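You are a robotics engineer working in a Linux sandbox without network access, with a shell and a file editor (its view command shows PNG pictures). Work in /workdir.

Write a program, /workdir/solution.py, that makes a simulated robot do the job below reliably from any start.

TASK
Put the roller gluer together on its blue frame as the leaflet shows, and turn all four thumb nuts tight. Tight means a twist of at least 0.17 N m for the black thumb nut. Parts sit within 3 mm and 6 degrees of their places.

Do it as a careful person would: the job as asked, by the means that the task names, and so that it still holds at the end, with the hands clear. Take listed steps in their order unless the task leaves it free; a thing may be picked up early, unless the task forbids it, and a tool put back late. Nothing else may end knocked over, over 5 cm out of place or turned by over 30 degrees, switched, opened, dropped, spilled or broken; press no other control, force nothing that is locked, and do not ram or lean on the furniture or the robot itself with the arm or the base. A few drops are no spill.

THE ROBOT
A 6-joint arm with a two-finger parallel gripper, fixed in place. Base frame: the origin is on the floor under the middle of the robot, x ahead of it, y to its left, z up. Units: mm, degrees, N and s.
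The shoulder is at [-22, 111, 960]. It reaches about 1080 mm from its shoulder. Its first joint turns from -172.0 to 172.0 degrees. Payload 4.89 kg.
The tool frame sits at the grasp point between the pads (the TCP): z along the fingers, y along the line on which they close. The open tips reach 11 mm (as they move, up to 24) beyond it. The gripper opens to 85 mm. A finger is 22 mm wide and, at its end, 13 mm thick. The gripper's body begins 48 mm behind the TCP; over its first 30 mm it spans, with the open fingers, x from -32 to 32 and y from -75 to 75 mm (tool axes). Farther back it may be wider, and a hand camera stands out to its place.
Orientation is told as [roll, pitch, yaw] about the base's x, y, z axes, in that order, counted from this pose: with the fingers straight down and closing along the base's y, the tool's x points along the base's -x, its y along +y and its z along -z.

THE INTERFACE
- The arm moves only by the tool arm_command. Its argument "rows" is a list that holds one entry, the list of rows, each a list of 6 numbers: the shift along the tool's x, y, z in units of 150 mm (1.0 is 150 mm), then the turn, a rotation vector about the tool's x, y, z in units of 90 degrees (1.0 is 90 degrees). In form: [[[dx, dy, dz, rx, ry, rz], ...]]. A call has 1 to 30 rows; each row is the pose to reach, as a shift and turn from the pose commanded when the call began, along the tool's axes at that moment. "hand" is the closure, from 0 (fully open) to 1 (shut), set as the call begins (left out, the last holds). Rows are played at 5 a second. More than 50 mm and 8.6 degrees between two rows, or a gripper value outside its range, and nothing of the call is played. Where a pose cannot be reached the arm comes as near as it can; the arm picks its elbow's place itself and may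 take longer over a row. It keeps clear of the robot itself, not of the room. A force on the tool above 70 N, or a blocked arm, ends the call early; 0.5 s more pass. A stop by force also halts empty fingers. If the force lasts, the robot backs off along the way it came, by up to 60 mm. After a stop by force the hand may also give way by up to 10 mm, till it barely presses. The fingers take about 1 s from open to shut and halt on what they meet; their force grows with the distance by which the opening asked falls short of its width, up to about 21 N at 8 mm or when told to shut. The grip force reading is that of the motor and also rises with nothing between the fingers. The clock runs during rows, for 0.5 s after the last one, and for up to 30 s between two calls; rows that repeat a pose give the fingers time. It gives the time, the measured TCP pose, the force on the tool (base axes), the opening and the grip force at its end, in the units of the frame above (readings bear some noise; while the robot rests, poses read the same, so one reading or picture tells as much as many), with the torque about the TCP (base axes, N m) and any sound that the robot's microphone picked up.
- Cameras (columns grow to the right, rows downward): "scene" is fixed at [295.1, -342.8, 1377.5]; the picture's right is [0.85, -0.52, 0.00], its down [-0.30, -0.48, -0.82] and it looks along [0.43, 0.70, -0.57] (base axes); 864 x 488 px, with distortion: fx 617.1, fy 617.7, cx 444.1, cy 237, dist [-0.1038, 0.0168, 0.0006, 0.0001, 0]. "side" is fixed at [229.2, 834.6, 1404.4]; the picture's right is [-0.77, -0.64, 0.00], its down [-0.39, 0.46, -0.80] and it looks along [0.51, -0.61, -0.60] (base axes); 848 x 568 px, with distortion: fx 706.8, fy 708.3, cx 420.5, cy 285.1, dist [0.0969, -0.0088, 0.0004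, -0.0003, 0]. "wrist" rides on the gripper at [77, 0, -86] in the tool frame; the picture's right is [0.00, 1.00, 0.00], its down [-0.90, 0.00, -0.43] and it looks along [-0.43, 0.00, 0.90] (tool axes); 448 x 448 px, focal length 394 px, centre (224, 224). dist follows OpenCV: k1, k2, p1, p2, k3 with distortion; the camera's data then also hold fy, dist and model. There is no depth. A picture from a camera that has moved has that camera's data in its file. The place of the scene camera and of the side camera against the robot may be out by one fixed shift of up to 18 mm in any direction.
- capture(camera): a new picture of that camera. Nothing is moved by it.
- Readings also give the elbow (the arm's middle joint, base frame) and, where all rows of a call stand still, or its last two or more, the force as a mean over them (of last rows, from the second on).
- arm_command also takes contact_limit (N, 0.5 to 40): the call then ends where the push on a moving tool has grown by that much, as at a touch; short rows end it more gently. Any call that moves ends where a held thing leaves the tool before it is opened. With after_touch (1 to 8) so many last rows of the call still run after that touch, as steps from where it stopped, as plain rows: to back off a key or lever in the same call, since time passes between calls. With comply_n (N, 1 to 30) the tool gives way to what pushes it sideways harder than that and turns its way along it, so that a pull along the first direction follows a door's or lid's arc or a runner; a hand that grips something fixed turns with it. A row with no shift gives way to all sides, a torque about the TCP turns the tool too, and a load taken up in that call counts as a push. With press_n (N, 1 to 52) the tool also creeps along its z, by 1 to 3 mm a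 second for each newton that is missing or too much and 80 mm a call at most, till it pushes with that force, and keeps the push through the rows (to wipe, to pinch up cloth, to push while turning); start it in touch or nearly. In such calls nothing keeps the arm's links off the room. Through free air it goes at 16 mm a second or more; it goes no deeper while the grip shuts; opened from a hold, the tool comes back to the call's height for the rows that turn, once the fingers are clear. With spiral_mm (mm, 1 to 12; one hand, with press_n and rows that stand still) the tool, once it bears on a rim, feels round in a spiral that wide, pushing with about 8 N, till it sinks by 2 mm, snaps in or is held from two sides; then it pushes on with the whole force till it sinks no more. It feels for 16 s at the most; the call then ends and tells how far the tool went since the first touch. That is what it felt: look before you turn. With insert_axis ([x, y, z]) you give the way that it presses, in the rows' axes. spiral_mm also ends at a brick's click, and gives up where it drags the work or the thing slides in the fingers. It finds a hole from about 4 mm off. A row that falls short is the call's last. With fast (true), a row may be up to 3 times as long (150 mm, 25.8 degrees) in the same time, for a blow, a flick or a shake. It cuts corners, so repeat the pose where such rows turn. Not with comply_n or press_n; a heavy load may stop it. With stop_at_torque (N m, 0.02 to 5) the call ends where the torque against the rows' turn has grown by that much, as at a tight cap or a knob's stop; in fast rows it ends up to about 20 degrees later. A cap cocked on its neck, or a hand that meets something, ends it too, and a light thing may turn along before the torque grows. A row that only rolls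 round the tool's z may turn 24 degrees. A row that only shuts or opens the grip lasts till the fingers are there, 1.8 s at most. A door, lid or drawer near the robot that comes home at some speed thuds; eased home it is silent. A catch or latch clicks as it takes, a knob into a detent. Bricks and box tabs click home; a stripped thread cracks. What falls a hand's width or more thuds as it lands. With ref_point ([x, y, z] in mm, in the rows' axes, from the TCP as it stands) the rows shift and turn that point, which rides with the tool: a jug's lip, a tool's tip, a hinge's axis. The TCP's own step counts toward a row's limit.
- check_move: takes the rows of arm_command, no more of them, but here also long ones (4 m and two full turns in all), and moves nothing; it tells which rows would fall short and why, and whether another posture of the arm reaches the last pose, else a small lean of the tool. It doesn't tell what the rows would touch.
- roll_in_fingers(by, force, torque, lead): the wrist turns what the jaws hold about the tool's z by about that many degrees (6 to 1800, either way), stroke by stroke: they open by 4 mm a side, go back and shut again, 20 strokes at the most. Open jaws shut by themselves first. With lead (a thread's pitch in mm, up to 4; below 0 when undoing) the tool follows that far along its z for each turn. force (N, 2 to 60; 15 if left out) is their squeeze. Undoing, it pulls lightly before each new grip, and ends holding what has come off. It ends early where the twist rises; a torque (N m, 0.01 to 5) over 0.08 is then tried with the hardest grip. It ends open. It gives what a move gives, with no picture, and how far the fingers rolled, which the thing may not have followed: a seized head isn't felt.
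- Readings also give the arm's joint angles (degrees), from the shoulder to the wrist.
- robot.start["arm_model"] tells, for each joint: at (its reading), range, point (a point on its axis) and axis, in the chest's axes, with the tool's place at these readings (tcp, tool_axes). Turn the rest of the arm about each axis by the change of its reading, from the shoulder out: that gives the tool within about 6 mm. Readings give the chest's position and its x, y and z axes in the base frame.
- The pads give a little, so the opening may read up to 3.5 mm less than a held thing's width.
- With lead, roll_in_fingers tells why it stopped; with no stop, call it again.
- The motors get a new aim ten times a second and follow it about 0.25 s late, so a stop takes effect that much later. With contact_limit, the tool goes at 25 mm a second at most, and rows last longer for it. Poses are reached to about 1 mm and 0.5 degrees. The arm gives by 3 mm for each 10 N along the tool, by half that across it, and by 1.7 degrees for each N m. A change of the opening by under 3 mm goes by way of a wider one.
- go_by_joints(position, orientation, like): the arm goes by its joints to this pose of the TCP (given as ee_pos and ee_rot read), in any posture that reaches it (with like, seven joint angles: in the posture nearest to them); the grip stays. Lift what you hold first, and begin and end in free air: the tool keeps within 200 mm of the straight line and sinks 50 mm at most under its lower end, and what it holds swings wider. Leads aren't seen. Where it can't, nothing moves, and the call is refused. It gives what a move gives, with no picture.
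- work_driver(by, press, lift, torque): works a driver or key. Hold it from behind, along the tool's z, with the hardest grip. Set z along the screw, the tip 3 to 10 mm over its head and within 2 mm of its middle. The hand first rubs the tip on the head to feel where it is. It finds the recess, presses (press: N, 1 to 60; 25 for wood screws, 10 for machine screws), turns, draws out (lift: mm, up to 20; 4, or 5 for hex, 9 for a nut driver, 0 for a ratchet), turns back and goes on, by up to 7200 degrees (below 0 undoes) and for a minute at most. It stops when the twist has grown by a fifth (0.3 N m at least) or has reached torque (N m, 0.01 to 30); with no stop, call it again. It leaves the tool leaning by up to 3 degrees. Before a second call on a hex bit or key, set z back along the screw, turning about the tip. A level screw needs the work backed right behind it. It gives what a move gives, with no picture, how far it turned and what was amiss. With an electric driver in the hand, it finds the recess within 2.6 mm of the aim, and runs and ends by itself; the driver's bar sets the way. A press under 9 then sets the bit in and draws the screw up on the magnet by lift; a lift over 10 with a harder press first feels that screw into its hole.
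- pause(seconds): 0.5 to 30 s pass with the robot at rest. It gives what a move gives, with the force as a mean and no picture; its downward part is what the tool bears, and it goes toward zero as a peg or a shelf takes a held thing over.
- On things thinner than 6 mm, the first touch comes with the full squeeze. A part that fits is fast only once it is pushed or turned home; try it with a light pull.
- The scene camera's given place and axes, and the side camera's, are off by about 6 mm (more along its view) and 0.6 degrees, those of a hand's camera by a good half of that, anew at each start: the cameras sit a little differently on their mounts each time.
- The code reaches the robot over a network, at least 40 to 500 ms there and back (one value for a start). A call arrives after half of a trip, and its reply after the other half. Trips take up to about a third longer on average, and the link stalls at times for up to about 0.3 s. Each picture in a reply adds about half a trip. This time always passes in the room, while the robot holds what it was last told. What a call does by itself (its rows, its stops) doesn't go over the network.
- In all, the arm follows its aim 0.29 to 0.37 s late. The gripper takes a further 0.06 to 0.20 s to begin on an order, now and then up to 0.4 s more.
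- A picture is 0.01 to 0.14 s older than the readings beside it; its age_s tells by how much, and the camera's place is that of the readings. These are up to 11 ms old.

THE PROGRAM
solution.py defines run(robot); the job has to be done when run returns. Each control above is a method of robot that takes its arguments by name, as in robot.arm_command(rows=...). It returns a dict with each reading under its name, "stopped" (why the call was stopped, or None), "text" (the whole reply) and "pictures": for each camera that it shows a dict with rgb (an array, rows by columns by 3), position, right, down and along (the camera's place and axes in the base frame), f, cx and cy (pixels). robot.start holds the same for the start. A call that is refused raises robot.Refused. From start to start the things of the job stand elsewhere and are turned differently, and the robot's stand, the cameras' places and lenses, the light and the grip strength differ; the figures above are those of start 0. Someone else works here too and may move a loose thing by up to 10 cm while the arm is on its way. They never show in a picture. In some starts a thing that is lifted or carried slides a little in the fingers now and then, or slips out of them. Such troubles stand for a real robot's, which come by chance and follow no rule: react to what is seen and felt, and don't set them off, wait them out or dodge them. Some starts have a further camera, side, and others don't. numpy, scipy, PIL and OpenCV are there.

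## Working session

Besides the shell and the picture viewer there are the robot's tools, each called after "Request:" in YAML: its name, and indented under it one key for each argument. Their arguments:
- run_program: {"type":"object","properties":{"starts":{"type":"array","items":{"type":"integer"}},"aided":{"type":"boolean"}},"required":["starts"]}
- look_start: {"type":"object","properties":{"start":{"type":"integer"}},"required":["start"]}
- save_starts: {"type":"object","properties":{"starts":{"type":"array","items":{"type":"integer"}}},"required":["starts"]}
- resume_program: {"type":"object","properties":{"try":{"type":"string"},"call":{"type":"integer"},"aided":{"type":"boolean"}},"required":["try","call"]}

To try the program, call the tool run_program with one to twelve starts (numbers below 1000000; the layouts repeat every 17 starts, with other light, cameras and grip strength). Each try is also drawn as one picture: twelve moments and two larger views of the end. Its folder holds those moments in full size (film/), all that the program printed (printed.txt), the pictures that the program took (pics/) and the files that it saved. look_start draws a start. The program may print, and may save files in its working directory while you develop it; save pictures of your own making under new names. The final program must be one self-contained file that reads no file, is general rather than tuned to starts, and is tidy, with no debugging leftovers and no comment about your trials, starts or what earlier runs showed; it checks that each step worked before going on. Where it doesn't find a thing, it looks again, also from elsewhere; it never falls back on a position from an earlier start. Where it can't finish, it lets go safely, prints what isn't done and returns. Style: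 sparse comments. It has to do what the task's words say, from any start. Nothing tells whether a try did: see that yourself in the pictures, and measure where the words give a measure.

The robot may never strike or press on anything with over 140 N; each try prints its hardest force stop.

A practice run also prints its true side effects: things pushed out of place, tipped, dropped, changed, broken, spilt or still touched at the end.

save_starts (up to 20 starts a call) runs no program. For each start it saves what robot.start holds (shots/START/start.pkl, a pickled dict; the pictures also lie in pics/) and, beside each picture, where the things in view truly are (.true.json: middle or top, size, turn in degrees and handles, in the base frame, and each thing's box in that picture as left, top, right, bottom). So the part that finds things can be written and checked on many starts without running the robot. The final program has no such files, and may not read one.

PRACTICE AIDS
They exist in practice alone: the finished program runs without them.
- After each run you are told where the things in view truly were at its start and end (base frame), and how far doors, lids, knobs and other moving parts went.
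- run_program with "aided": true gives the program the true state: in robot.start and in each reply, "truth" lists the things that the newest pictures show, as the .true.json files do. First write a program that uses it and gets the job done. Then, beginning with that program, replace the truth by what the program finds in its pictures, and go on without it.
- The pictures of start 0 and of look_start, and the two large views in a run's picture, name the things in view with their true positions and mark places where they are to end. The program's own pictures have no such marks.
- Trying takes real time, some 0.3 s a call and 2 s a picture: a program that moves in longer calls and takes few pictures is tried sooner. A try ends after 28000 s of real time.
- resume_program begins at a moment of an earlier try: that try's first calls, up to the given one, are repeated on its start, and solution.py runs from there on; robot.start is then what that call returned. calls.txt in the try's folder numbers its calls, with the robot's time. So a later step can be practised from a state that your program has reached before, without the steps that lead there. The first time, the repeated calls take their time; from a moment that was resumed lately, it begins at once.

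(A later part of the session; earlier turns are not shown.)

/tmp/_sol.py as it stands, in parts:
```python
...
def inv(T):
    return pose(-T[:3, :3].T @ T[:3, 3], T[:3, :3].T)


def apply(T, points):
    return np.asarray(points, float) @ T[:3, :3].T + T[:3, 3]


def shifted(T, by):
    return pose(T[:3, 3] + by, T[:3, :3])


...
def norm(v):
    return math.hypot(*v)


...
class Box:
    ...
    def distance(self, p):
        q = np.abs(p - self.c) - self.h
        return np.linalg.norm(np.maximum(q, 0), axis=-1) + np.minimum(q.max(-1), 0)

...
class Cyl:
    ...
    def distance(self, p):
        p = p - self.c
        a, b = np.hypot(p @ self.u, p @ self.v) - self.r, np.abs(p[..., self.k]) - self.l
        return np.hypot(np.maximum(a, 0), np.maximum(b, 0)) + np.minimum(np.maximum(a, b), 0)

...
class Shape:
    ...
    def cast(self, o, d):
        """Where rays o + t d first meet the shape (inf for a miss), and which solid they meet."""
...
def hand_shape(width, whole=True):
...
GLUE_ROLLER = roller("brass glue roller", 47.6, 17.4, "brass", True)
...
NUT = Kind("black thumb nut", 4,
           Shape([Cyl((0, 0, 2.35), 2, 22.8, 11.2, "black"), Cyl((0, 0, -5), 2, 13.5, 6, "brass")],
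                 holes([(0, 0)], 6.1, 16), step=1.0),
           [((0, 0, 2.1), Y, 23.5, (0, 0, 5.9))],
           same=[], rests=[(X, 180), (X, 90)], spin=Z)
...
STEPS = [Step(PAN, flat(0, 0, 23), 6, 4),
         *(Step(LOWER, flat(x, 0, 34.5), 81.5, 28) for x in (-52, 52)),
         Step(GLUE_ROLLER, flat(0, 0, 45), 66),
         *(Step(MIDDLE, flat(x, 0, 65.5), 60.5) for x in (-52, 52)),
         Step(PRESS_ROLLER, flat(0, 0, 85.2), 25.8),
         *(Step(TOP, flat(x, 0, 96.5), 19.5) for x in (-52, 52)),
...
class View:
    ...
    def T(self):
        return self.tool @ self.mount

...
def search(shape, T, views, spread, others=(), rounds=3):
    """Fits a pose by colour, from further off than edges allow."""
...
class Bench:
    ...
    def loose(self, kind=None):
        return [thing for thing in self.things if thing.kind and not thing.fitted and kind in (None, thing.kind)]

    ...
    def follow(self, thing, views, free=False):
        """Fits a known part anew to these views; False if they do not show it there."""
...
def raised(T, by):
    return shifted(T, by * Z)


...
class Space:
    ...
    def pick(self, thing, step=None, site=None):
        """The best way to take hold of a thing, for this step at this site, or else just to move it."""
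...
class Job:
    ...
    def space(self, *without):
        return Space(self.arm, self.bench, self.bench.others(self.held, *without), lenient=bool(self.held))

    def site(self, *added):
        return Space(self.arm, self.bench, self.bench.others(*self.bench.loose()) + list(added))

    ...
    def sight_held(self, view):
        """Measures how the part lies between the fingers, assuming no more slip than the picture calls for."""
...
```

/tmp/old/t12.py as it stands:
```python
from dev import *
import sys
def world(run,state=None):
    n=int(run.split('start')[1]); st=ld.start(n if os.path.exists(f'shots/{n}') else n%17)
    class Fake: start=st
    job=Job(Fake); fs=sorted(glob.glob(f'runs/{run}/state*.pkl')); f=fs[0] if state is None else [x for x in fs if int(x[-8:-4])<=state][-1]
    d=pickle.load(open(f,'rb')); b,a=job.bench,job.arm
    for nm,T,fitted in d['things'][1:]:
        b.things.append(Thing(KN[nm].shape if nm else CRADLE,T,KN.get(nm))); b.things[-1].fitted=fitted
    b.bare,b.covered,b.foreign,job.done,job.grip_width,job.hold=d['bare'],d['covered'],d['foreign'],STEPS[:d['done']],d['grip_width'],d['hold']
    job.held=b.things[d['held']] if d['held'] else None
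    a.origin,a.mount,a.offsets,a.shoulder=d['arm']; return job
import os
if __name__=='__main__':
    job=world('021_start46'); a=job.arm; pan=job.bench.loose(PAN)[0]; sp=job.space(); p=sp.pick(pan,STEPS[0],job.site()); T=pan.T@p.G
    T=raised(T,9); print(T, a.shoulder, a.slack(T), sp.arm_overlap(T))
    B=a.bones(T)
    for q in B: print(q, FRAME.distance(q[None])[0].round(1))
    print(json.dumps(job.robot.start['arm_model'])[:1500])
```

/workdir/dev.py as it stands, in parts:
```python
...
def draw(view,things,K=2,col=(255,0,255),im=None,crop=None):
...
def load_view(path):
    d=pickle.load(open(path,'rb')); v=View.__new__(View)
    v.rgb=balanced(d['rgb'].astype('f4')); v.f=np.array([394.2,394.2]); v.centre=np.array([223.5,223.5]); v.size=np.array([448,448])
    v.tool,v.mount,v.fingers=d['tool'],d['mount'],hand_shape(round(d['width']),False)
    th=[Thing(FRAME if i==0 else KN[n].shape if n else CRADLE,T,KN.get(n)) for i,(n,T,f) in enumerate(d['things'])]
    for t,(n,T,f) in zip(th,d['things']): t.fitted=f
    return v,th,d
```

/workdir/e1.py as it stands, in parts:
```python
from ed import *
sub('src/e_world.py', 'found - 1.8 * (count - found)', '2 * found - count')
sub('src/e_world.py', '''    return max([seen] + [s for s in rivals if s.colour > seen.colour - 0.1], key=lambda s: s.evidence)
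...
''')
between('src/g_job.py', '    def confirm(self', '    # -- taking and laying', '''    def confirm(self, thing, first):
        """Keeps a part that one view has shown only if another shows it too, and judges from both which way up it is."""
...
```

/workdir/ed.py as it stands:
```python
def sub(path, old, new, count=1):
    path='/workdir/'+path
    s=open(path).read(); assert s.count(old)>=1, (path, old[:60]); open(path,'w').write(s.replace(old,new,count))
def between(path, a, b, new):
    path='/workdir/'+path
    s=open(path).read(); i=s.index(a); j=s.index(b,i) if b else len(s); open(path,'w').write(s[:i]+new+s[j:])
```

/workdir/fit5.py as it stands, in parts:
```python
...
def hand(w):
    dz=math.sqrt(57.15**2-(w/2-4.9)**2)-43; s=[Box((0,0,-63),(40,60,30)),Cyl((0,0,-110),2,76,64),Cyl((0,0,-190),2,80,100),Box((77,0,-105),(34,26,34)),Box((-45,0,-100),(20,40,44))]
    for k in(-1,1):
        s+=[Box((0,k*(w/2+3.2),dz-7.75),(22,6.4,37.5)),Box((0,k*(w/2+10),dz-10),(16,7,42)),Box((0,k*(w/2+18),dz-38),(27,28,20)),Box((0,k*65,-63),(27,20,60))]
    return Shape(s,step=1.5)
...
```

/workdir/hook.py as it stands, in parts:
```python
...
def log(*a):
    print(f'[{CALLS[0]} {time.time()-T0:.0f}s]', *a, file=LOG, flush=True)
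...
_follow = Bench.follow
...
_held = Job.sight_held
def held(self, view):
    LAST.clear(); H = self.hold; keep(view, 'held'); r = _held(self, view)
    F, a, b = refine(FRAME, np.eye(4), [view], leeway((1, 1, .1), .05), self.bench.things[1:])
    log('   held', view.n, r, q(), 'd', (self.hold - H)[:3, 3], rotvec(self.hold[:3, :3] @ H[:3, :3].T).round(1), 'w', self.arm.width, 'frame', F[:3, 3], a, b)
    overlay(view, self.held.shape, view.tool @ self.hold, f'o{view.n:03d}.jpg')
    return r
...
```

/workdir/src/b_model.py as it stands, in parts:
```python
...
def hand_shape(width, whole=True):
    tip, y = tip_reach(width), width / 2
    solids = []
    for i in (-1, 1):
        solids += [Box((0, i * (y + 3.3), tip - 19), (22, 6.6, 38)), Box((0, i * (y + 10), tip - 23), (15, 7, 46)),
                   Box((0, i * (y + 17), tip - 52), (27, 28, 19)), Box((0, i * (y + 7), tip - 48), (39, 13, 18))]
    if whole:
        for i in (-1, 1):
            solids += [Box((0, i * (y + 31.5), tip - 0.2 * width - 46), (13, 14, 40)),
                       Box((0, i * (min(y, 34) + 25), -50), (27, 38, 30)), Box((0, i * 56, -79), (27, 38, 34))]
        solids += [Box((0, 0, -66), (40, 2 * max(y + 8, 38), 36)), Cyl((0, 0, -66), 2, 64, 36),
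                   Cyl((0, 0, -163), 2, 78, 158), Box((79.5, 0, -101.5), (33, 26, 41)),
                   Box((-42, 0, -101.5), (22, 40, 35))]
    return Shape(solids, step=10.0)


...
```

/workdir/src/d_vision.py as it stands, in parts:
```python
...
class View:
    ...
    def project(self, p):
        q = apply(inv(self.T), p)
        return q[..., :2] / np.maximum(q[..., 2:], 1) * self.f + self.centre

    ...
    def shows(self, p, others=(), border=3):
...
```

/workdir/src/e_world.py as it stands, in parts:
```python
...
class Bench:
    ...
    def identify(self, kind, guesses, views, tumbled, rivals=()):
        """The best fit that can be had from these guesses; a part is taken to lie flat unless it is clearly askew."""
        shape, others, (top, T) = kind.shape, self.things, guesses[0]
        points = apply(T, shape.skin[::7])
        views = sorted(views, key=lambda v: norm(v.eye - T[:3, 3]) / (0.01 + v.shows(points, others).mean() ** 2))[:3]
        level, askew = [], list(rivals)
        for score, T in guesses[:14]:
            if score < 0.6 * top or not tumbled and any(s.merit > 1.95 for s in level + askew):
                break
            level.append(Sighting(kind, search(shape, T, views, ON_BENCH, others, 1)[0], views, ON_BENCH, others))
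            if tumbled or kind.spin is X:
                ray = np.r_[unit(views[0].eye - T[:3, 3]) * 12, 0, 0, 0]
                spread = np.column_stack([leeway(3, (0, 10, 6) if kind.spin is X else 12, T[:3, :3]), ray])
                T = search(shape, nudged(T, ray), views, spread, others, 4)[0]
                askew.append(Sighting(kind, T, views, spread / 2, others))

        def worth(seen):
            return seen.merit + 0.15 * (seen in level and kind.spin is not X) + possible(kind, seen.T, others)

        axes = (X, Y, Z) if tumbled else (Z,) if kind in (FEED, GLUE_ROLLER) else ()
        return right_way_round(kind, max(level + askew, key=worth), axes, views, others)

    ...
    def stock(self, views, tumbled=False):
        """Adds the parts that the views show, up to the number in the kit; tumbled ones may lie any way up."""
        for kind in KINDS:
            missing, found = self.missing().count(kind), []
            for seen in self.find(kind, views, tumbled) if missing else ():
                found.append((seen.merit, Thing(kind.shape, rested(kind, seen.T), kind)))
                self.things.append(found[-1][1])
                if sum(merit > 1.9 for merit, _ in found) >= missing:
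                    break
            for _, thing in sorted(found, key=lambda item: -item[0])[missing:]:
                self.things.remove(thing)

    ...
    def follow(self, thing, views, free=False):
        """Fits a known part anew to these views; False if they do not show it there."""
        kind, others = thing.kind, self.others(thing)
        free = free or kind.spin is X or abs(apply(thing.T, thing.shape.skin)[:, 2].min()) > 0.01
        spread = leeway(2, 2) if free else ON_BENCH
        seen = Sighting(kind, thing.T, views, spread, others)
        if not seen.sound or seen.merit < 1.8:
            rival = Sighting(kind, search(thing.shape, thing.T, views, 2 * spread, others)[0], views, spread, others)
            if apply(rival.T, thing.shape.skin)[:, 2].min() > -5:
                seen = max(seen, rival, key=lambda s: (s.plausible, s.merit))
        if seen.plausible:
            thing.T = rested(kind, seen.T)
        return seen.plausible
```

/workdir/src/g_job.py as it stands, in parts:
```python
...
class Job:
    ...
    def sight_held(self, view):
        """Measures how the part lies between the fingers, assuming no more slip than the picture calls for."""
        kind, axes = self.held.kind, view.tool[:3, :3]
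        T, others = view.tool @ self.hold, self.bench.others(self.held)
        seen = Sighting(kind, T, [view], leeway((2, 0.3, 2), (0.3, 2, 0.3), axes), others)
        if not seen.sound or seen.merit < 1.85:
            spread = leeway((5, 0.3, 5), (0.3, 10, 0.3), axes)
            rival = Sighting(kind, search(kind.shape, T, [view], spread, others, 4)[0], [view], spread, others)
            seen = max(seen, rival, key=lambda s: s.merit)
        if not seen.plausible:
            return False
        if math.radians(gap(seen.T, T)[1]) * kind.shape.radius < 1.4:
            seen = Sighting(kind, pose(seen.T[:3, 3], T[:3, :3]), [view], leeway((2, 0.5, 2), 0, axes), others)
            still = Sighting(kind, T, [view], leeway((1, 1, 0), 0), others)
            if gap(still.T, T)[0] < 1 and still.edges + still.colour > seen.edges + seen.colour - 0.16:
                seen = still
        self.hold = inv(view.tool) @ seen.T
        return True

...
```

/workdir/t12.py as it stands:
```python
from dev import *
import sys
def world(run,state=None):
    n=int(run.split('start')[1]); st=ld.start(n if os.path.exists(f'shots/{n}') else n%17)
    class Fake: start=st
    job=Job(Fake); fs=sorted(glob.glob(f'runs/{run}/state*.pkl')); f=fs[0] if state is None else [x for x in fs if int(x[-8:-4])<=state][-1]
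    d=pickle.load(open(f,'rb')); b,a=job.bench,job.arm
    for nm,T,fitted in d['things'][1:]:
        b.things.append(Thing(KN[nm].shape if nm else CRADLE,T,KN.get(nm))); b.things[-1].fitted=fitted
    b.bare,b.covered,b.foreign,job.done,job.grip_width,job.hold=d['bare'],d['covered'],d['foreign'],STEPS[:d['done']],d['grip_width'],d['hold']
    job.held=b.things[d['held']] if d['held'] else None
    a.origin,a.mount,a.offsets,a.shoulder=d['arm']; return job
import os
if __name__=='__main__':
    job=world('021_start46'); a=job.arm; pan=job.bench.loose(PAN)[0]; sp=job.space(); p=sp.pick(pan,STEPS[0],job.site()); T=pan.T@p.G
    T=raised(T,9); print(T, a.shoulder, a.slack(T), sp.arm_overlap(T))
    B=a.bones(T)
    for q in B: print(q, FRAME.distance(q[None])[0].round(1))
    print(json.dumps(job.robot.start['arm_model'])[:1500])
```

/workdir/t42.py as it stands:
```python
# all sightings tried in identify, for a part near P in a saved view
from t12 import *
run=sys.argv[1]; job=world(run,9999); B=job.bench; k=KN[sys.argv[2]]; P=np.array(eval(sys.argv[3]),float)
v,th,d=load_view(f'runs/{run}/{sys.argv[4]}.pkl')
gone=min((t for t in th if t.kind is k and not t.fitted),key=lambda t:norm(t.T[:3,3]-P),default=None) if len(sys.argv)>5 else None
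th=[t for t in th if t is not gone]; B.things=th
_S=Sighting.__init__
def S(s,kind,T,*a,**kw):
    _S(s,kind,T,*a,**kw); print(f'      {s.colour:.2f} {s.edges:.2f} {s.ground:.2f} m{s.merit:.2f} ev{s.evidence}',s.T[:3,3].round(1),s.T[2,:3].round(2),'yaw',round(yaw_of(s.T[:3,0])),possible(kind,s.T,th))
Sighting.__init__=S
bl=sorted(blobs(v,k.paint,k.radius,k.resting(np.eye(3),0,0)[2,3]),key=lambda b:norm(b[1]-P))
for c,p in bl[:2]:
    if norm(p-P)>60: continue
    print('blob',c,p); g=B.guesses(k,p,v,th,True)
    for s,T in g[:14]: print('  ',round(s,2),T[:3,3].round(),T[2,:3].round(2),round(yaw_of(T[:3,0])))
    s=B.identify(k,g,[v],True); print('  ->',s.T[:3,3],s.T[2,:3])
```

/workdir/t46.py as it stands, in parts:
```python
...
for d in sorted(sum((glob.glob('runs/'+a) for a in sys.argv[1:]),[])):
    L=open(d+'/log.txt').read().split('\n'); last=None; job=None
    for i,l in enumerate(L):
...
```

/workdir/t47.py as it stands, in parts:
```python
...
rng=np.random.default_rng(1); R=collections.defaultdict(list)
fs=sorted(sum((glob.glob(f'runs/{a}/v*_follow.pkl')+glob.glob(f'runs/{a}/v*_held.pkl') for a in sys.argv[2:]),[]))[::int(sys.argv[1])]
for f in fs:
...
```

View /workdir/m_a.png

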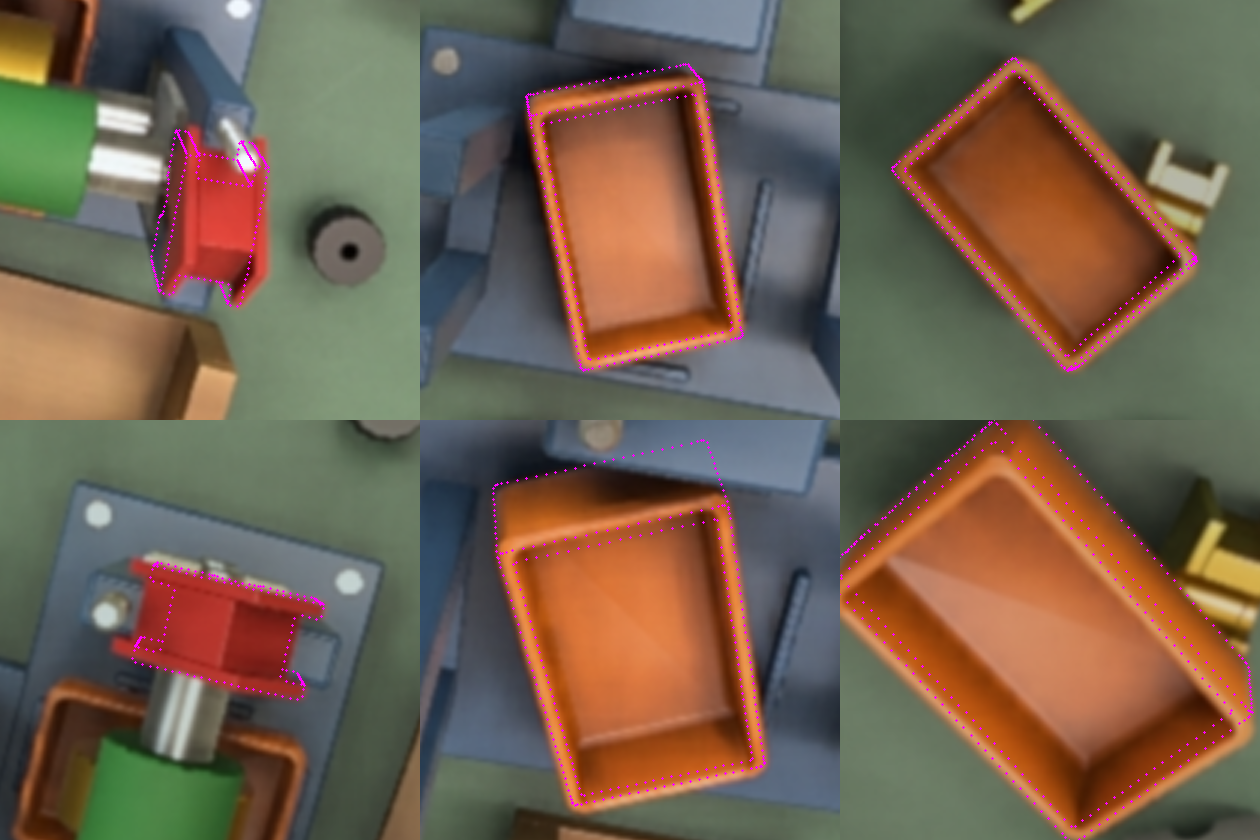

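```bash
cd /workdir && export OMP_NUM_THREADS=1; cat > e2.py <<'EOF'
from ed import *
sub('src/e_world.py','if not seen.sound or seen.merit < 1.8:','if not seen.sound or seen.merit < 1.92:')
sub('src/g_job.py','if not seen.sound or seen.merit < 1.85:','if not seen.sound or seen.merit < 1.97:')
sub('src/e_world.py','any(s.merit > 1.95 for s in level + askew)','any(s.merit > 2.05 for s in level + askew)')
sub('src/e_world.py','sum(merit > 1.9 for merit, _ in found)','sum(merit > 1.95 for merit, _ in found)')
EOF
python e2.py; cat t30.py | head -30; ls runs/031_start300/pics 2>/dev/null | head -3; ls runs/028_start102/pics 2>/dev/null | wc -l;  ls runs/021_start46/pics 2>/dev/null | wc -l; ls shots/3/pics | head -3; sed -n 1,19p sv2.py
```

```text
# tumbled search on upright parts of the survey views
from sv2 import *
import sys
for j in eval(sys.argv[1]):
    if not os.path.exists(f'cache/things{j}.pkl'): continue
    th=pickle.load(open(f'cache/things{j}.pkl','rb')); V,_=setup(j); B=Bench()
    B.things+=[Thing(KN[n].shape if n else CRADLE,T,KN.get(n)) for n,T in th[1:]]
    for v in V: B.chart(v)
    B.foreign=B.unknown()>0; out=[]; t0=time.time()
    for t in B.loose():
        keep=list(B.things); B.things=B.others(t); p=apply(t.T,t.shape.skin[::5])
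        v=max(V[5:],key=lambda v:v.shows(p,B.things).mean()-norm(v.project(t.T[:3,3])-v.centre)/2000)
        B.stock([v],True); new=B.others(*keep)
        if not new: out.append(f'MISS {t.kind.name}')
        else:
            d,a=min((gap(new[0].T,P) for P in t.T@equals(t.kind)),key=lambda g:g[1])
            if d>4 or a>12: out.append(f'{t.kind.name} d{d:.0f} a{a:.0f} z{new[0].T[2,3]-t.T[2,3]:.0f}')
        B.things=keep
    print(j,out,round(time.time()-t0),flush=True)
0
0
000_scene.json
000_scene.png
000_scene.true.json
# survey sets (raw pictures) from runs; frame pose + mount cached
from dev import *
from PIL import Image
import os
def raw(run):
    fs=sorted(glob.glob(f'runs/{run}/pics/*_wrist.json'))[1:]; out=[]
    for f in fs:
        j=json.load(open(f)); j['rgb']=np.array(Image.open(f[:-5]+'.png').convert('RGB')); out.append(j)
    return out
def pics(name):
    if isinstance(name,int): return [dict(p,w=w) for n,p,T,w in ld.shots(name)]
    return raw(name)[:10]
def setup(name):
    P=pics(name); c=f'cache/{name}.pkl'; mount=GIVEN_MOUNT.copy(); V=[View(p,flat(0,0,-BENCH),mount,p.get('w',85)) for p in P]
    if os.path.exists(c): F,m=pickle.load(open(c,'rb')); mount[:]=m
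    else:
        p=max(blobs(V[0],'blue',75,30),key=lambda b:b[0])[1]
        g=scan(FRAME,V[0],[flat(p[0],p[1],0,a)@flat(0,25,0) for a in range(0,360,15)],24)
        F,sc=search(FRAME,g[0][1],V[:5],leeway((5,5,3),(0,0,4)))
```

```bash
cd /workdir && export OMP_NUM_THREADS=1; cat ld.py | head -20; (timeout 570 python t30.py 'range(0,17,2)' > a.log 2>&1 &); timeout 560 python sv2.py 'range(17)' 2>&1 | tail -18; cat a.log
```

```text
import pickle, glob, json, numpy as np
def shots(s):
    return pickle.load(open(glob.glob(f'runs/01[12]_start{s}/shots.pkl')[0],'rb'))
def start(s):
    return pickle.load(open(f'shots/{s}/start.pkl','rb'))
def truth(s):
    out={}
    for c in ('scene','side','wrist'):
        try:
            for t in json.load(open(f'shots/{s}/pics/000_{c}.true.json'))['things']: out[(t['name'],tuple(t['centre']))]=t
        except FileNotFoundError: pass
    return list(out.values())
0 20 [] [('glue', [0.71, 0.85, 1.0])] 13
1 20 [] [('glue', [0.82, 0.76, 1.0])] 17
2 20 [] [('glue', [0.78, 0.93, 0.97])] 10
3 20 [] [('glue', [0.67, 0.82, 1.0])] 11
4 20 [] [('glue', [0.85, 0.86, 0.99])] 9
5 20 [] [('glue', [0.68, 0.81, 1.0])] 11
6 20 [] [('glue', [0.65, 0.95, 0.95])] 10
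7 20 [] [('glue', [0.81, 0.85, 1.0])] 11
8 20 [] [('glue', [0.66, 0.97, 1.0])] 13
9 20 [] [('glue', [0.67, 0.92, 0.98])] 15
10 20 [] [('glue', [0.84, 0.9, 0.87])] 10
11 20 [] [('glue', [0.75, 0.89, 0.97])] 10
12 20 [] [('lower', [0.72, 0.88, 0.76])] 11
13 20 ['orange glue pan off 2.9 yaw 1'] [('glue', [0.86, 0.8, 0.99])] 10
14 20 [] [('glue', [0.79, 0.93, 0.97])] 10
15 20 [] [('lower', [0.74, 0.9, 0.99])] 14
16 20 [] [('rubber', [0.86, 0.88, 0.82])] 10
0 [] 21
2 [] 23
4 [] 17
8 [] 19
10 [] 23
12 [] 22
14 ['MISS black thumb nut'] 23
16 [] 23
```

```bash
cd /workdir && export OMP_NUM_THREADS=1; cat > t50.py <<'EOF'
# replays sight_held and follow, and compares with what the run logged
from t12 import *
import re
for d in sorted(sum((glob.glob('runs/'+a) for a in sys.argv[1:]),[])):
    job=world(d[5:],9999); L=open(d+'/log.txt').read(); n=0
    for f in sorted(glob.glob(d+'/v*_held.pkl')+glob.glob(d+'/v*_follow.pkl')):
        v,th,D=load_view(f); job.bench.things=th; k=int(os.path.basename(f)[1:4]); n+=1
        if 'held' in f:
            job.held,job.hold=th[D['held']],D['hold']; r=job.sight_held(v); dd=(job.hold-D['hold'])[:3,3]; name=job.held.kind.name
            m=re.search(rf'held {k} (\w+) (.*?) d \[(.*?)\]',L)
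        else:
            t=th[D['index']]; T=t.T; name=t.kind.name
            m=list(re.finditer(rf'follow \[{k}\] {name} (\w+) (.*?) d \[(.*?)\]',L)); m=m[-1] if m else None
            if os.path.exists(f.replace('follow','seek')): continue
            r=job.bench.follow(t,[v],free=T[2,3]>22 and norm(T[:2,3])<140); dd=(t.T-T)[:3,3]
        if not m: continue
        old=np.array(m[3].split(),float)
        if str(bool(r))!=m[1] or norm(old-dd)>0.8: print(f[9:],name,m[1],m[2],old,'->',r,dd,flush=True)
    print(d,n,flush=True)
EOF
(timeout 570 python t50.py '031_start30[0-5]' > a.log 2>&1 &); timeout 560 python t50.py '031_start30[6-9]' '031_start31*' | cut -c1-220; sleep 45; cut -c1-220 a.log
```

```text
start306/v028_follow.pkl white middle bearing True (0.37 0.97 0.96 sh0.8) (0.43 0.97 0.98 sh0.8) [ 0.56 -0.89  1.95] -> True [ 0.34 -0.62  0.78]
runs/031_start306 55
runs/031_start307 24
runs/031_start308 21
start309/v028_held.pkl white middle bearing False (0.38 0.51 0.77 sh1.0) (0.49 0.51 0.87 sh1.0) [0. 0. 0.] -> True [-1.61  0.51 -1.93]
runs/031_start309 21
runs/031_start310 19
runs/031_start311 22
start300/v024_follow.pkl brass glue roller True (0.65 0.90 0.94 sh1.0) [-0.22 -0.13  0.71] -> True [-0.73 -0.06 -0.73]
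start300/v030_follow.pkl white middle bearing True (0.50 0.97 0.96 sh0.8) (0.58 0.78 0.94 sh0.8) [ 0.08 -0.23  0.13] -> True [ 0.18 -0.5   1.03]
start300/v033_follow.pkl green press roller True (0.55 0.86 0.99 sh1.0) (0.58 0.38 0.96 sh1.0) [-0.66  0.28 -0.87] -> True [-1.15  0.28 -1.68]
start300/v049_follow.pkl yellow rubber buffer True (0.55 0.97 0.88 sh0.9) [-0.95  1.17 -1.02] -> True [-2.38  2.57 -4.8 ]
runs/031_start300 66
runs/031_start301 37
start302/v013_follow.pkl orange glue pan True (0.76 0.73 0.80 sh1.0) (0.90 0.74 0.88 sh1.0) [-0.1  -1.44  0.  ] -> True [-0.12  1.01  0.  ]
start302/v030_follow.pkl white middle bearing True (0.46 0.96 0.94 sh0.8) (0.47 0.95 0.96 sh0.8) [0.05 0.01 0.58] -> True [ 0.71 -0.17  1.17]
start302/v031_follow.pkl green press roller True (0.43 0.35 0.62 sh1.0) (0.85 0.90 0.98 sh1.0) [-1.44 -3.13 -0.89] -> True [-2.02 -2.92 -1.92]
runs/031_start302 57
start303/v037_follow.pkl red top bearing True (0.49 0.98 0.77 sh0.9) (0.70 0.93 0.87 sh0.9) [-0.51 -1.76  4.54] -> True [-0.58 -0.49  0.19]
runs/031_start303 54
start304/v011_follow.pkl orange glue pan True (0.92 0.68 0.88 sh1.0) [-0.21  0.01  0.  ] -> True [1.89 0.47 0.  ]
start304/v012_held.pkl orange glue pan True (0.88 0.35 0.94 sh0.7) (0.93 0.76 0.94 sh0.8) [-1.96  0.77  6.61] -> False [0. 0. 0.]
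start304/v025_follow.pkl brass lower bearing False (0.01 0.88 0.03 sh1.0) (0.15 0.27 0.39 sh1.0) [0. 0. 0.] -> True [0.15 0.39 0.  ]
start304/v029_follow.pkl brass lower bearing False (0.05 0.93 0.03 sh1.0) (0.15 0.65 0.37 sh1.0) [0. 0. 0.] -> True [0.13 0.73 0.  ]
start304/v033_follow.pkl brass lower bearing False (0.02 0.94 0.05 sh1.0) (0.11 0.60 0.38 sh1.0) [0. 0. 0.] -> True [0.09 0.28 0.  ]
start304/v037_follow.pkl brass lower bearing False (0.05 0.93 0.06 sh1.0) (0.11 0.53 0.40 sh1.0) [0. 0. 0.] -> True [0.14 0.24 0.  ]
start304/v042_follow.pkl brass lower bearing False (0.07 0.93 0.06 sh1.0) (0.15 0.34 0.43 sh1.0) [0. 0. 0.] -> True [0.25 0.79 0.  ]
start304/v065_held.pkl red top bearing True (0.86 0.91 0.96 sh0.9) (0.82 0.87 0.91 sh0.9) (0.83 0.75 0.99 sh0.9) [0.68 0.3  0.  ] -> True [-0.77  0.27  3.38]
runs/031_start304 73
start305/v083_follow.pkl black thumb nut True (0.76 0.81 0.99 sh1.0) [-0.3  -0.54  0.13] -> True [-0.25  0.19 -1.74]
runs/031_start305 74
```

```bash
cd /workdir && export OMP_NUM_THREADS=1; cat > e2.py <<'EOF'
from ed import *
between('src/d_vision.py','''        self.view = view
        uv = np.clip(view.project(apply(T, shape.corners))''','''        shown = view.shows(apply(T, points), others, border=1)''','''        self.view, eye = view, apply(inv(T), view.eye)

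        def rays(uv):
            return view.rays(uv) @ T[:3, :3]

        box = np.clip(view.project(apply(T, shape.corners)), -100, view.size + 100)
        pitch = max(1.0, math.sqrt(np.prod(np.ptp(box, axis=0))) / cells)
        axes = [np.arange(a - pitch, b + pitch + 1, pitch) for a, b in zip(box.min(0), box.max(0))]
        grid = np.stack(np.meshgrid(*axes), -1)
        depth, solid = shape.cast(eye, rays(grid))
        away, nearest = ndimage.distance_transform_edt(~np.isfinite(depth), return_indices=True)
        body, rim = np.nonzero(np.isfinite(depth)), tuple(nearest[:, away == 1])
        # The halo lies a few pixels beyond the outline, which is found by stepping outward from the rim's cells.
        steps = np.arange(0.5, pitch + 6)
        outward = grid[rim][:, None] + steps[:, None] * (grid[away == 1] - grid[rim])[:, None] / pitch
        clear = np.cumsum(~np.isfinite(shape.cast(eye, rays(outward))[0]), 1)
        i, j = np.nonzero(np.isin(clear, (3, 5)) & (np.diff(clear, prepend=0) > 0))
        uv = np.concatenate([grid[body], outward[i, j]])
        depth, solid = (np.concatenate([found[body], found[rim][i]]) for found in (depth, solid))
        points, inside = eye + rays(uv) * depth[:, None], np.arange(len(uv)) < len(body[0])
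''')
EOF
python e2.py; sed -n '/^class Stencil/,/def values/p' src/d_vision.py | tail -9; python t42.py 031_start301 'silver bridge plate' '(213,205,13)' v046_seek 1 | awk 'NR<5 || (NR>15 && NR<22) || /->/';  (timeout 500 python t47.py 2 '031*' > a.log &); timeout 560 python t50.py '031_start30[024]' | cut -c1-220; sleep 20; cat a.log
```

```text
        depth, solid = (np.concatenate([found[body], found[rim][i]]) for found in (depth, solid))
        points, inside = eye + rays(uv) * depth[:, None], np.arange(len(uv)) < len(body[0])
        shown = view.shows(apply(T, points), others, border=1)
        self.share = (shown & inside).sum() / max(inside.sum(), 1)
        self.points, self.inside = points[shown], inside[shown]
        self.paints = np.array([PAINTS.index(s.paint) for s in shape.solids])[solid[shown]]
        self.weights = np.where(self.inside, 1 / max(self.inside.sum(), 1), -1 / max((~self.inside).sum(), 1))

    def values(self, poses, paints):
blob 0.1607547 [213.78 189.59  13.  ]
   0.9 [214. 197.  13.] [ 0.  0. -1.] 90
   0.84 [214. 211.  13.] [0. 0. 1.] 90
   0.56 [214. 197.  13.] [ 0.  0. -1.] 75
      0.88 0.69 0.97 m1.87 ev95 [214.6 202.9  13. ] [-0. -0. -1.] yaw 92 True
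      0.93 0.80 0.97 m2.03 ev153 [214.2 208.2  -2.7] [-0.01  0.01 -1.  ] yaw 92 False
      0.95 0.92 0.97 m2.18 ev281 [214.2 209.4  13. ] [ 0. -0.  1.] yaw 92 True
      0.95 0.89 0.96 m2.14 ev257 [213.9 208.4  15.3] [-0.01 -0.01  1.  ] yaw 92 True
      0.87 0.59 0.97 m1.76 ev47 [213.4 196.7  13. ] [-0.  0. -1.] yaw 90 True
      0.93 0.80 0.97 m2.03 ev153 [214.2 208.2  -2.6] [-0.01  0.01 -1.  ] yaw 92 False
  -> [214.17 209.38  13.  ] [ 0. -0.  1.]
start300/v049_follow.pkl yellow rubber buffer True (0.55 0.97 0.88 sh0.9) [-0.95  1.17 -1.02] -> True [-2.18  2.28 -4.22]
runs/031_start300 66
start302/v030_follow.pkl white middle bearing True (0.46 0.96 0.94 sh0.8) (0.47 0.95 0.96 sh0.8) [0.05 0.01 0.58] -> True [ 1.03 -0.51  2.45]
start302/v049_follow.pkl yellow rubber buffer True (0.29 0.93 0.99 sh0.9) (0.29 0.92 0.99 sh0.9) [ 0.78  0.71 -0.91] -> True [-0.02  1.84 -4.07]
runs/031_start302 57
start304/v025_follow.pkl brass lower bearing False (0.01 0.88 0.03 sh1.0) (0.15 0.27 0.39 sh1.0) [0. 0. 0.] -> True [0.15 0.39 0.  ]
start304/v029_follow.pkl brass lower bearing False (0.05 0.93 0.03 sh1.0) (0.15 0.65 0.37 sh1.0) [0. 0. 0.] -> True [0.13 0.73 0.  ]
start304/v033_follow.pkl brass lower bearing False (0.02 0.94 0.05 sh1.0) (0.11 0.60 0.38 sh1.0) [0. 0. 0.] -> True [0.09 0.29 0.  ]
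start304/v037_follow.pkl brass lower bearing False (0.05 0.93 0.06 sh1.0) (0.11 0.53 0.40 sh1.0) [0. 0. 0.] -> True [0.14 0.24 0.  ]
start304/v042_follow.pkl brass lower bearing False (0.07 0.93 0.06 sh1.0) (0.15 0.34 0.43 sh1.0) [0. 0. 0.] -> True [0.25 0.79 0.  ]
runs/031_start304 73
```

```bash
cd /workdir && export OMP_NUM_THREADS=1; cat a.log; cat > e2.py <<'EOF'
from ed import *
sub('src/e_world.py','''            if apply(rival.T, thing.shape.skin)[:, 2].min() > -5:
                seen = max(seen, rival, key=lambda s: (s.plausible, s.merit))
''','''            if apply(rival.T, thing.shape.skin)[:, 2].min() > -5:
                seen = max(seen, rival, key=lambda s: (s.plausible, s.merit + 0.08 * (s is not rival)))
''')
EOF
python e2.py; (timeout 570 python t50.py '031_start30[135]' '031_start31*' > b.log 2>&1 &); timeout 560 python t50.py '031_start30[026789]'  '028_start10[2-6]' | cut -c1-220; cut -c1-220 b.log; cat a.log
```

```text
bench 81 right merit pct [1.83 1.87 1.89 2.06 2.13 2.25] colour [0.67 0.7  0.85 0.9 ] | wrong 213 [0.78 0.98 1.22 1.51 1.65]
placed 65 right merit pct [1.73 1.78 1.84 1.97 2.05 2.23] colour [0.55 0.56 0.71 0.8 ] | wrong 151 [0.92 1.12 1.35 1.54 1.68]
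held 114 right merit pct [1.64 1.76 1.8  1.88 1.99 2.17] colour [0.49 0.6  0.68 0.79] | wrong 225 [1.05 1.36 1.57 1.79 1.97]
start102/v030_follow.pkl white middle bearing True (0.33 0.99 0.96 sh0.8) (0.55 0.82 0.96 sh0.8) [ 1.18 -1.44  3.91] -> True [ 0.54 -0.64  0.3 ]
start102/v050_follow.pkl yellow rubber buffer True (0.46 0.99 0.99 sh0.9) (0.49 1.00 0.99 sh0.9) [ 0.1  -0.08 -3.23] -> True [ 0.36 -0.79 -1.23]
runs/028_start102 57
start103/v028_follow.pkl white middle bearing True (0.44 0.97 0.97 sh0.8) (0.54 0.97 0.97 sh0.8) [ 0.9  -1.39  2.85] -> True [ 0.17 -0.65  0.07]
runs/028_start103 56
start104/v028_follow.pkl white middle bearing True (0.53 0.95 0.91 sh0.8) (0.53 0.95 0.93 sh0.8) [ 0.25 -1.32  3.32] -> True [ 0.34 -0.75  1.09]
start104/v034_follow.pkl green press roller True (0.54 0.81 0.99 sh1.0) (0.58 0.79 0.99 sh1.0) [0.85 0.4  1.09] -> True [-0.37  0.44 -0.85]
start104/v049_follow.pkl yellow rubber buffer True (0.58 0.96 0.95 sh0.9) [-0.9  -0.72 -0.82] -> True [-1.41  0.45 -3.25]
runs/028_start104 57
start105/v013_held.pkl orange glue pan True (0.82 0.55 0.83 sh0.7) (0.81 0.71 0.88 sh0.8) (0.82 0.67 0.88 sh0.8) (0.82 0.32 0.98 sh0.7) [-1.8  -0.79  4.98] -> True [-2.55 -0.28  6.44]
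runs/028_start105 57
start106/v014_held.pkl orange glue pan True (0.40 0.07 0.97 sh0.8) (0.81 0.61 0.91 sh0.7) [5.91 0.08 4.81] -> True [6.39 0.19 4.01]
start106/v016_held.pkl orange glue pan True (0.87 0.59 0.94 sh0.8) (0.90 0.69 0.94 sh0.8) [-0.63  0.63  2.91] -> True [-1.85  0.52  5.73]
start106/v034_follow.pkl white middle bearing True (0.45 0.99 0.91 sh0.8) (0.53 0.93 0.97 sh0.8) [ 0.48 -2.6   3.74] -> True [ 0.48 -0.75  0.65]
start106/v046_held.pkl silver bridge plate True (0.81 0.77 0.97 sh0.7) [-0.35  0.34  4.7 ] -> True [-0.22  0.7   5.93]
runs/028_start106 61
runs/031_start300 66
runs/031_start302 57
start306/v028_follow.pkl white middle bearing True (0.37 0.97 0.96 sh0.8) (0.43 0.97 0.98 sh0.8) [ 0.56 -0.89  1.95] -> True [ 0.23 -0.36 -0.18]
runs/031_start306 55
runs/031_start307 24
runs/031_start308 21
runs/031_start309 21
runs/031_start301 37
start303/v037_follow.pkl red top bearing True (0.49 0.98 0.77 sh0.9) (0.70 0.93 0.87 sh0.9) [-0.51 -1.76  4.54] -> True [-0.58 -0.49  0.19]
runs/031_start303 54
start305/v015_held.pkl orange glue pan True (0.92 0.71 0.98 sh0.7) (0.92 0.69 0.98 sh0.7) (0.90 0.47 0.95 sh0.7) [-0.84  0.24  1.53] -> True [-0.89  0.29  2.33]
runs/031_start305 74
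runs/031_start310 19
runs/031_start311 22
bench 81 right merit pct [1.83 1.87 1.89 2.06 2.13 2.25] colour [0.67 0.7  0.85 0.9 ] | wrong 213 [0.78 0.98 1.22 1.51 1.65]
placed 65 right merit pct [1.73 1.78 1.84 1.97 2.05 2.23] colour [0.55 0.56 0.71 0.8 ] | wrong 151 [0.92 1.12 1.35 1.54 1.68]
held 114 right merit pct [1.64 1.76 1.8  1.88 1.99 2.17] colour [0.49 0.6  0.68 0.79] | wrong 225 [1.05 1.36 1.57 1.79 1.97]
```

```bash
cd /workdir && export OMP_NUM_THREADS=1; cat > t51.py <<'EOF'
from t12 import *
from PIL import Image
job=world('031_start300',294); B=job.bench; nut=B.loose(NUT)[0]; print(nut.T[:3,3]); p=job.space().pick(nut,STEPS[17],job.site()); T=nut.T@p.G
print(T.round(2),p.opening)
T=raised(T,2.3); hand=hand_shape(round(p.opening)).skin; P=apply(T,hand)
for t in B.things:
    d=t.shape.distance(apply(inv(t.T),P)); i=d.argmin()
    if d[i]<12: print(t.kind and t.kind.name,d[i].round(1),'at',P[i].round(1),'hand pt',hand[i].round(1))
hs=hand_shape(round(p.opening))
for t in B.things:
    Q=apply(t.T,t.shape.skin); d=hs.distance(apply(inv(T),Q)); i=d.argmin()
    if d[i]<12: print('  rev',t.kind and t.kind.name,d[i].round(1),'at',Q[i].round(1),'hand pt',apply(inv(T),Q[i]).round(1))
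v,th,d=load_view('runs/031_start300/v065_follow.pkl'); Image.fromarray(draw(v,[t for t in th if t.kind in (NUT,GLUE_ROLLER)]+th[:1],K=2)).save('m_a.png')
for st in (60,80,140,160):
    job=world('031_start300',st); B=job.bench; nut=min(B.loose(NUT),key=lambda t:norm(t.T[:3,3]-(90,-18,8))); print(st,len(job.done),nut.T[:3,3],job.site().pick(nut).cost)
EOF
python t51.py
```

```text
[ 91.13 -18.06   8.  ]
[[  0.88  -0.47  -0.08  99.88]
 [ -0.46  -0.88   0.04 -22.68]
 [ -0.09  -0.    -1.    31.43]
 [  0.     0.     0.     1.  ]] 36.5
None 3.6 at [ 76.9 -38.4  11.7] hand pt [-11.   24.6  23.1]
brass glue roller 2.9 at [92.6  2.1 51.2] hand pt [-19.5 -18.5 -15.9]
red top bearing 11.0 at [ 72.4 -18.1  84.2] hand pt [-30.8   8.8 -48. ]
yellow rubber buffer 7.6 at [ 67.1  12.7 122. ] hand pt [-53. -16. -84.]
silver bridge plate 5.8 at [ 63.2 -26.  120.8] hand pt [-38.3  20.  -84. ]
white middle bearing 10.8 at [ 72.4 -18.1  84.2] hand pt [-30.8   8.8 -48. ]
black thumb nut 5.9 at [ 67.7  12.4 129.8] hand pt [-53.  -16.  -91.8]
black thumb nut 6.6 at [ 83.2 -34.2  11.3] hand pt [-7.3 18.  23.1]
  rev None 3.9 at [ 73.6 -44.1  10.3] hand pt [-11.2  31.2  24.5]
  rev brass glue roller 3.1 at [89.7  2.8 53.3] hand pt [-22.5 -17.8 -17.7]
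  rev red top bearing 10.9 at [ 61.6 -17.   86. ] hand pt [-40.9  12.8 -48.9]
  rev yellow rubber buffer 7.6 at [ 60.5  16.4 121.7] hand pt [-60.6 -16.2 -83. ]
  rev silver bridge plate 5.7 at [ 64.  -25.1 115. ] hand pt [-37.6  18.9 -78.3]
  rev white middle bearing 10.9 at [ 61.6 -17.   86. ] hand pt [-40.9  12.8 -48.9]
  rev black thumb nut 5.9 at [ 61.4  13.1 129.8] hand pt [-58.9 -13.7 -91.2]
  rev black thumb nut 6.7 at [ 86.8 -28.6  12.2] hand pt [-6.9 11.3 22.2]
60 2 [ 91.13 -18.06   8.  ] 4.514596827061681
80 3 [ 91.13 -18.06   8.  ] 4.514596827061681
140 7 [ 91.13 -18.06   8.  ] 10.122422498871043
160 8 [ 91.13 -18.06   8.  ] 10.122422498871043
```

View /workdir/m_a.png

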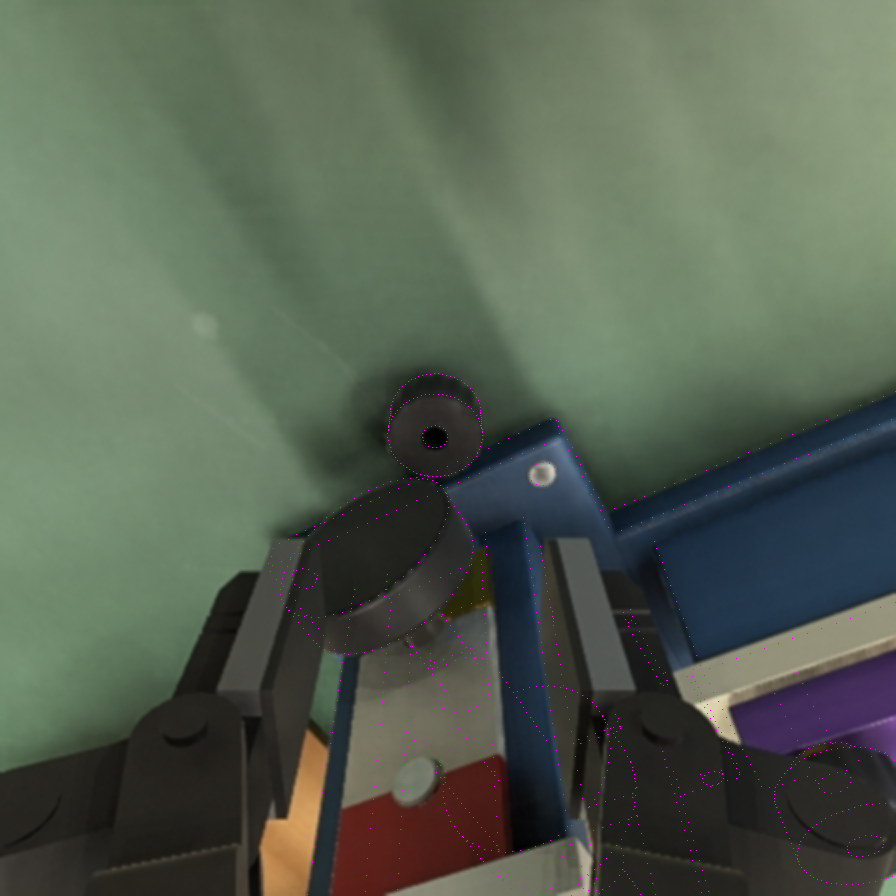

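```bash
cd /workdir && export OMP_NUM_THREADS=1; cat t27.py; echo ------; cat t19.py
```

```text
from t23 import *
for seed in eval(sys.argv[1]):
    rng=np.random.default_rng(seed+999); j=int(rng.choice(JS)); i=int(rng.choice(JS)); t=time.time()
    print(seed,j,i,dry(j,i,scatter(seed)),round(time.time()-t),flush=True)
------
# planning dry run on cached layouts: t19.py "[(arrangement, frame pose), ...]"
from sv2 import *
import sys
class Fake:
    def __init__(s,st): s.start=st
def dry(j,i,moves=None):
    th=pickle.load(open(f'cache/things{j}.pkl','rb')); V,_=setup(j)
    job=Job(Fake(ld.start(i))); B=job.bench; arm=job.arm
    B.things+=[Thing(KN[n].shape if n else CRADLE,T,KN.get(n)) for n,T in th[1:]]
    for v in V: B.chart(v)
    if moves: moves(job)
    arm.rebase(pickle.load(open(f'cache/{i}.pkl','rb'))[0]); out=[]
    def take(thing,plan,*p):
        if plan.cost>40 and job.draw_out(thing): return None
        job.held,job.hold,job.grip_width=thing,inv(plan.H),plan.width; arm.reading=inv(arm.origin)@thing.T@plan.G
        if plan.cost>22 or not plan.direct: out.append(f'{len(job.done)+1}:{thing.kind.name.split(" ",1)[1]} c{plan.cost:.0f} w{plan.width:.0f} t{tilt(thing.T@plan.G):.0f}'+('' if plan.direct else '>aside'))
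        return plan
    def lay_down():
        t=job.held; P=job.parking(); t.T=rested(t.kind,raised(P,-apply(P,t.shape.skin)[:,2].min())); t.moves+=1; job.held=None
    def shove(thing,T,way): out.append(f'{len(job.done)+1}:SHOVE {thing.kind.name} {way[:2]} t{tilt(T):.0f} z{apply(T,hand_shape(1).skin)[:,2].min():.1f}'); thing.T=shifted(thing.T,36*way)
    job.take,job.lay_down,job.drag=take,lay_down,shove
    try:
        for n,step in enumerate(STEPS):
            for _ in range(8):
                job.fetch(step)
                if job.held:
                    if not job.space().seat(step,inv(job.hold),job.grip_width+1): out.append('NOSEAT'); lay_down(); continue
                    job.held.T,job.held.fitted,job.held=step.goal,True,None; job.done.append(step); break
            else: raise Unfinished('LOOP')
    except Unfinished as e: out.append('FAIL '+str(e))
    return out
if __name__=='__main__':
    for j,i in eval(sys.argv[1]):
        if os.path.exists(f'cache/things{j}.pkl'): t=time.time(); print(j,i,dry(j,i),round(time.time()-t),flush=True)
```

```bash
cd /workdir && export OMP_NUM_THREADS=1; cat > e2.py <<'EOF'
from ed import *
sub('src/b_model.py','''            solids += [Box((0, i * (y + 31.5), tip - 0.2 * width - 46), (13, 14, 40)),
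''','''            solids += [Box((0, i * (y + 6.5), tip - 8), (22, 13, 16)),
                       Box((0, i * (y + 31.5), tip - 0.2 * width - 46), (13, 14, 40)),
''')
sub('t19.py','thing.T=shifted(thing.T,36*way)','thing.T=shifted(thing.T,.9*way)')
EOF
python e2.py; (timeout 570 python t19.py '[(j,j) for j in range(9,17)]' > a.log 2>&1 &); timeout 560 python t19.py '[(j,j) for j in range(9)]' | cut -c1-260; sleep 10; cut -c1-260 a.log
```

```text
0 0 ['7:press roller c48 w32 t18'] 52
1 1 ['7:press roller c46 w44 t0', '10:rubber buffer c8 w18 t0>aside', '15:feed plate c42 w58 t0>aside'] 20
2 2 ['1:glue roller c8 w48 t9>aside'] 13
3 3 ['1:glue pan c55 w44 t15>aside', '12:rubber buffer c26 w18 t0'] 20
4 4 ['3:lower bearing c30 w19 t25', '4:glue roller c35 w48 t19', '7:press roller c43 w44 t0', '12:rubber buffer c35 w18 t10'] 23
5 5 ['1:glue pan c58 w44 t20>aside', '3:lower bearing c27 w19 t15'] 25
6 6 ['4:glue roller c32 w17 t7'] 13
7 7 ['1:glue pan c61 w70 t30>aside', '6:middle bearing c32 w19 t30', '7:press roller c42 w44 t0'] 46
8 8 [] 12
9 9 ['1:SHOVE yellow rubber buffer [40.  0.] t52 z8.0'] 61
10 10 ['4:glue roller c28 w17 t2', '6:middle bearing c61 w34 t20>aside', '7:press roller c47 w44 t0', '12:rubber buffer c24 w18 t0', '16:guide bar c69 w80 t20>aside'] 52
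11 11 ['3:lower bearing c27 w19 t5', '4:press roller c14 w32 t10>aside', '4:thumb nut c5 w24 t0>aside', '9:top bearing c56 w34 t10>aside', '18:thumb nut c52 w24 t10>aside'] 83
```

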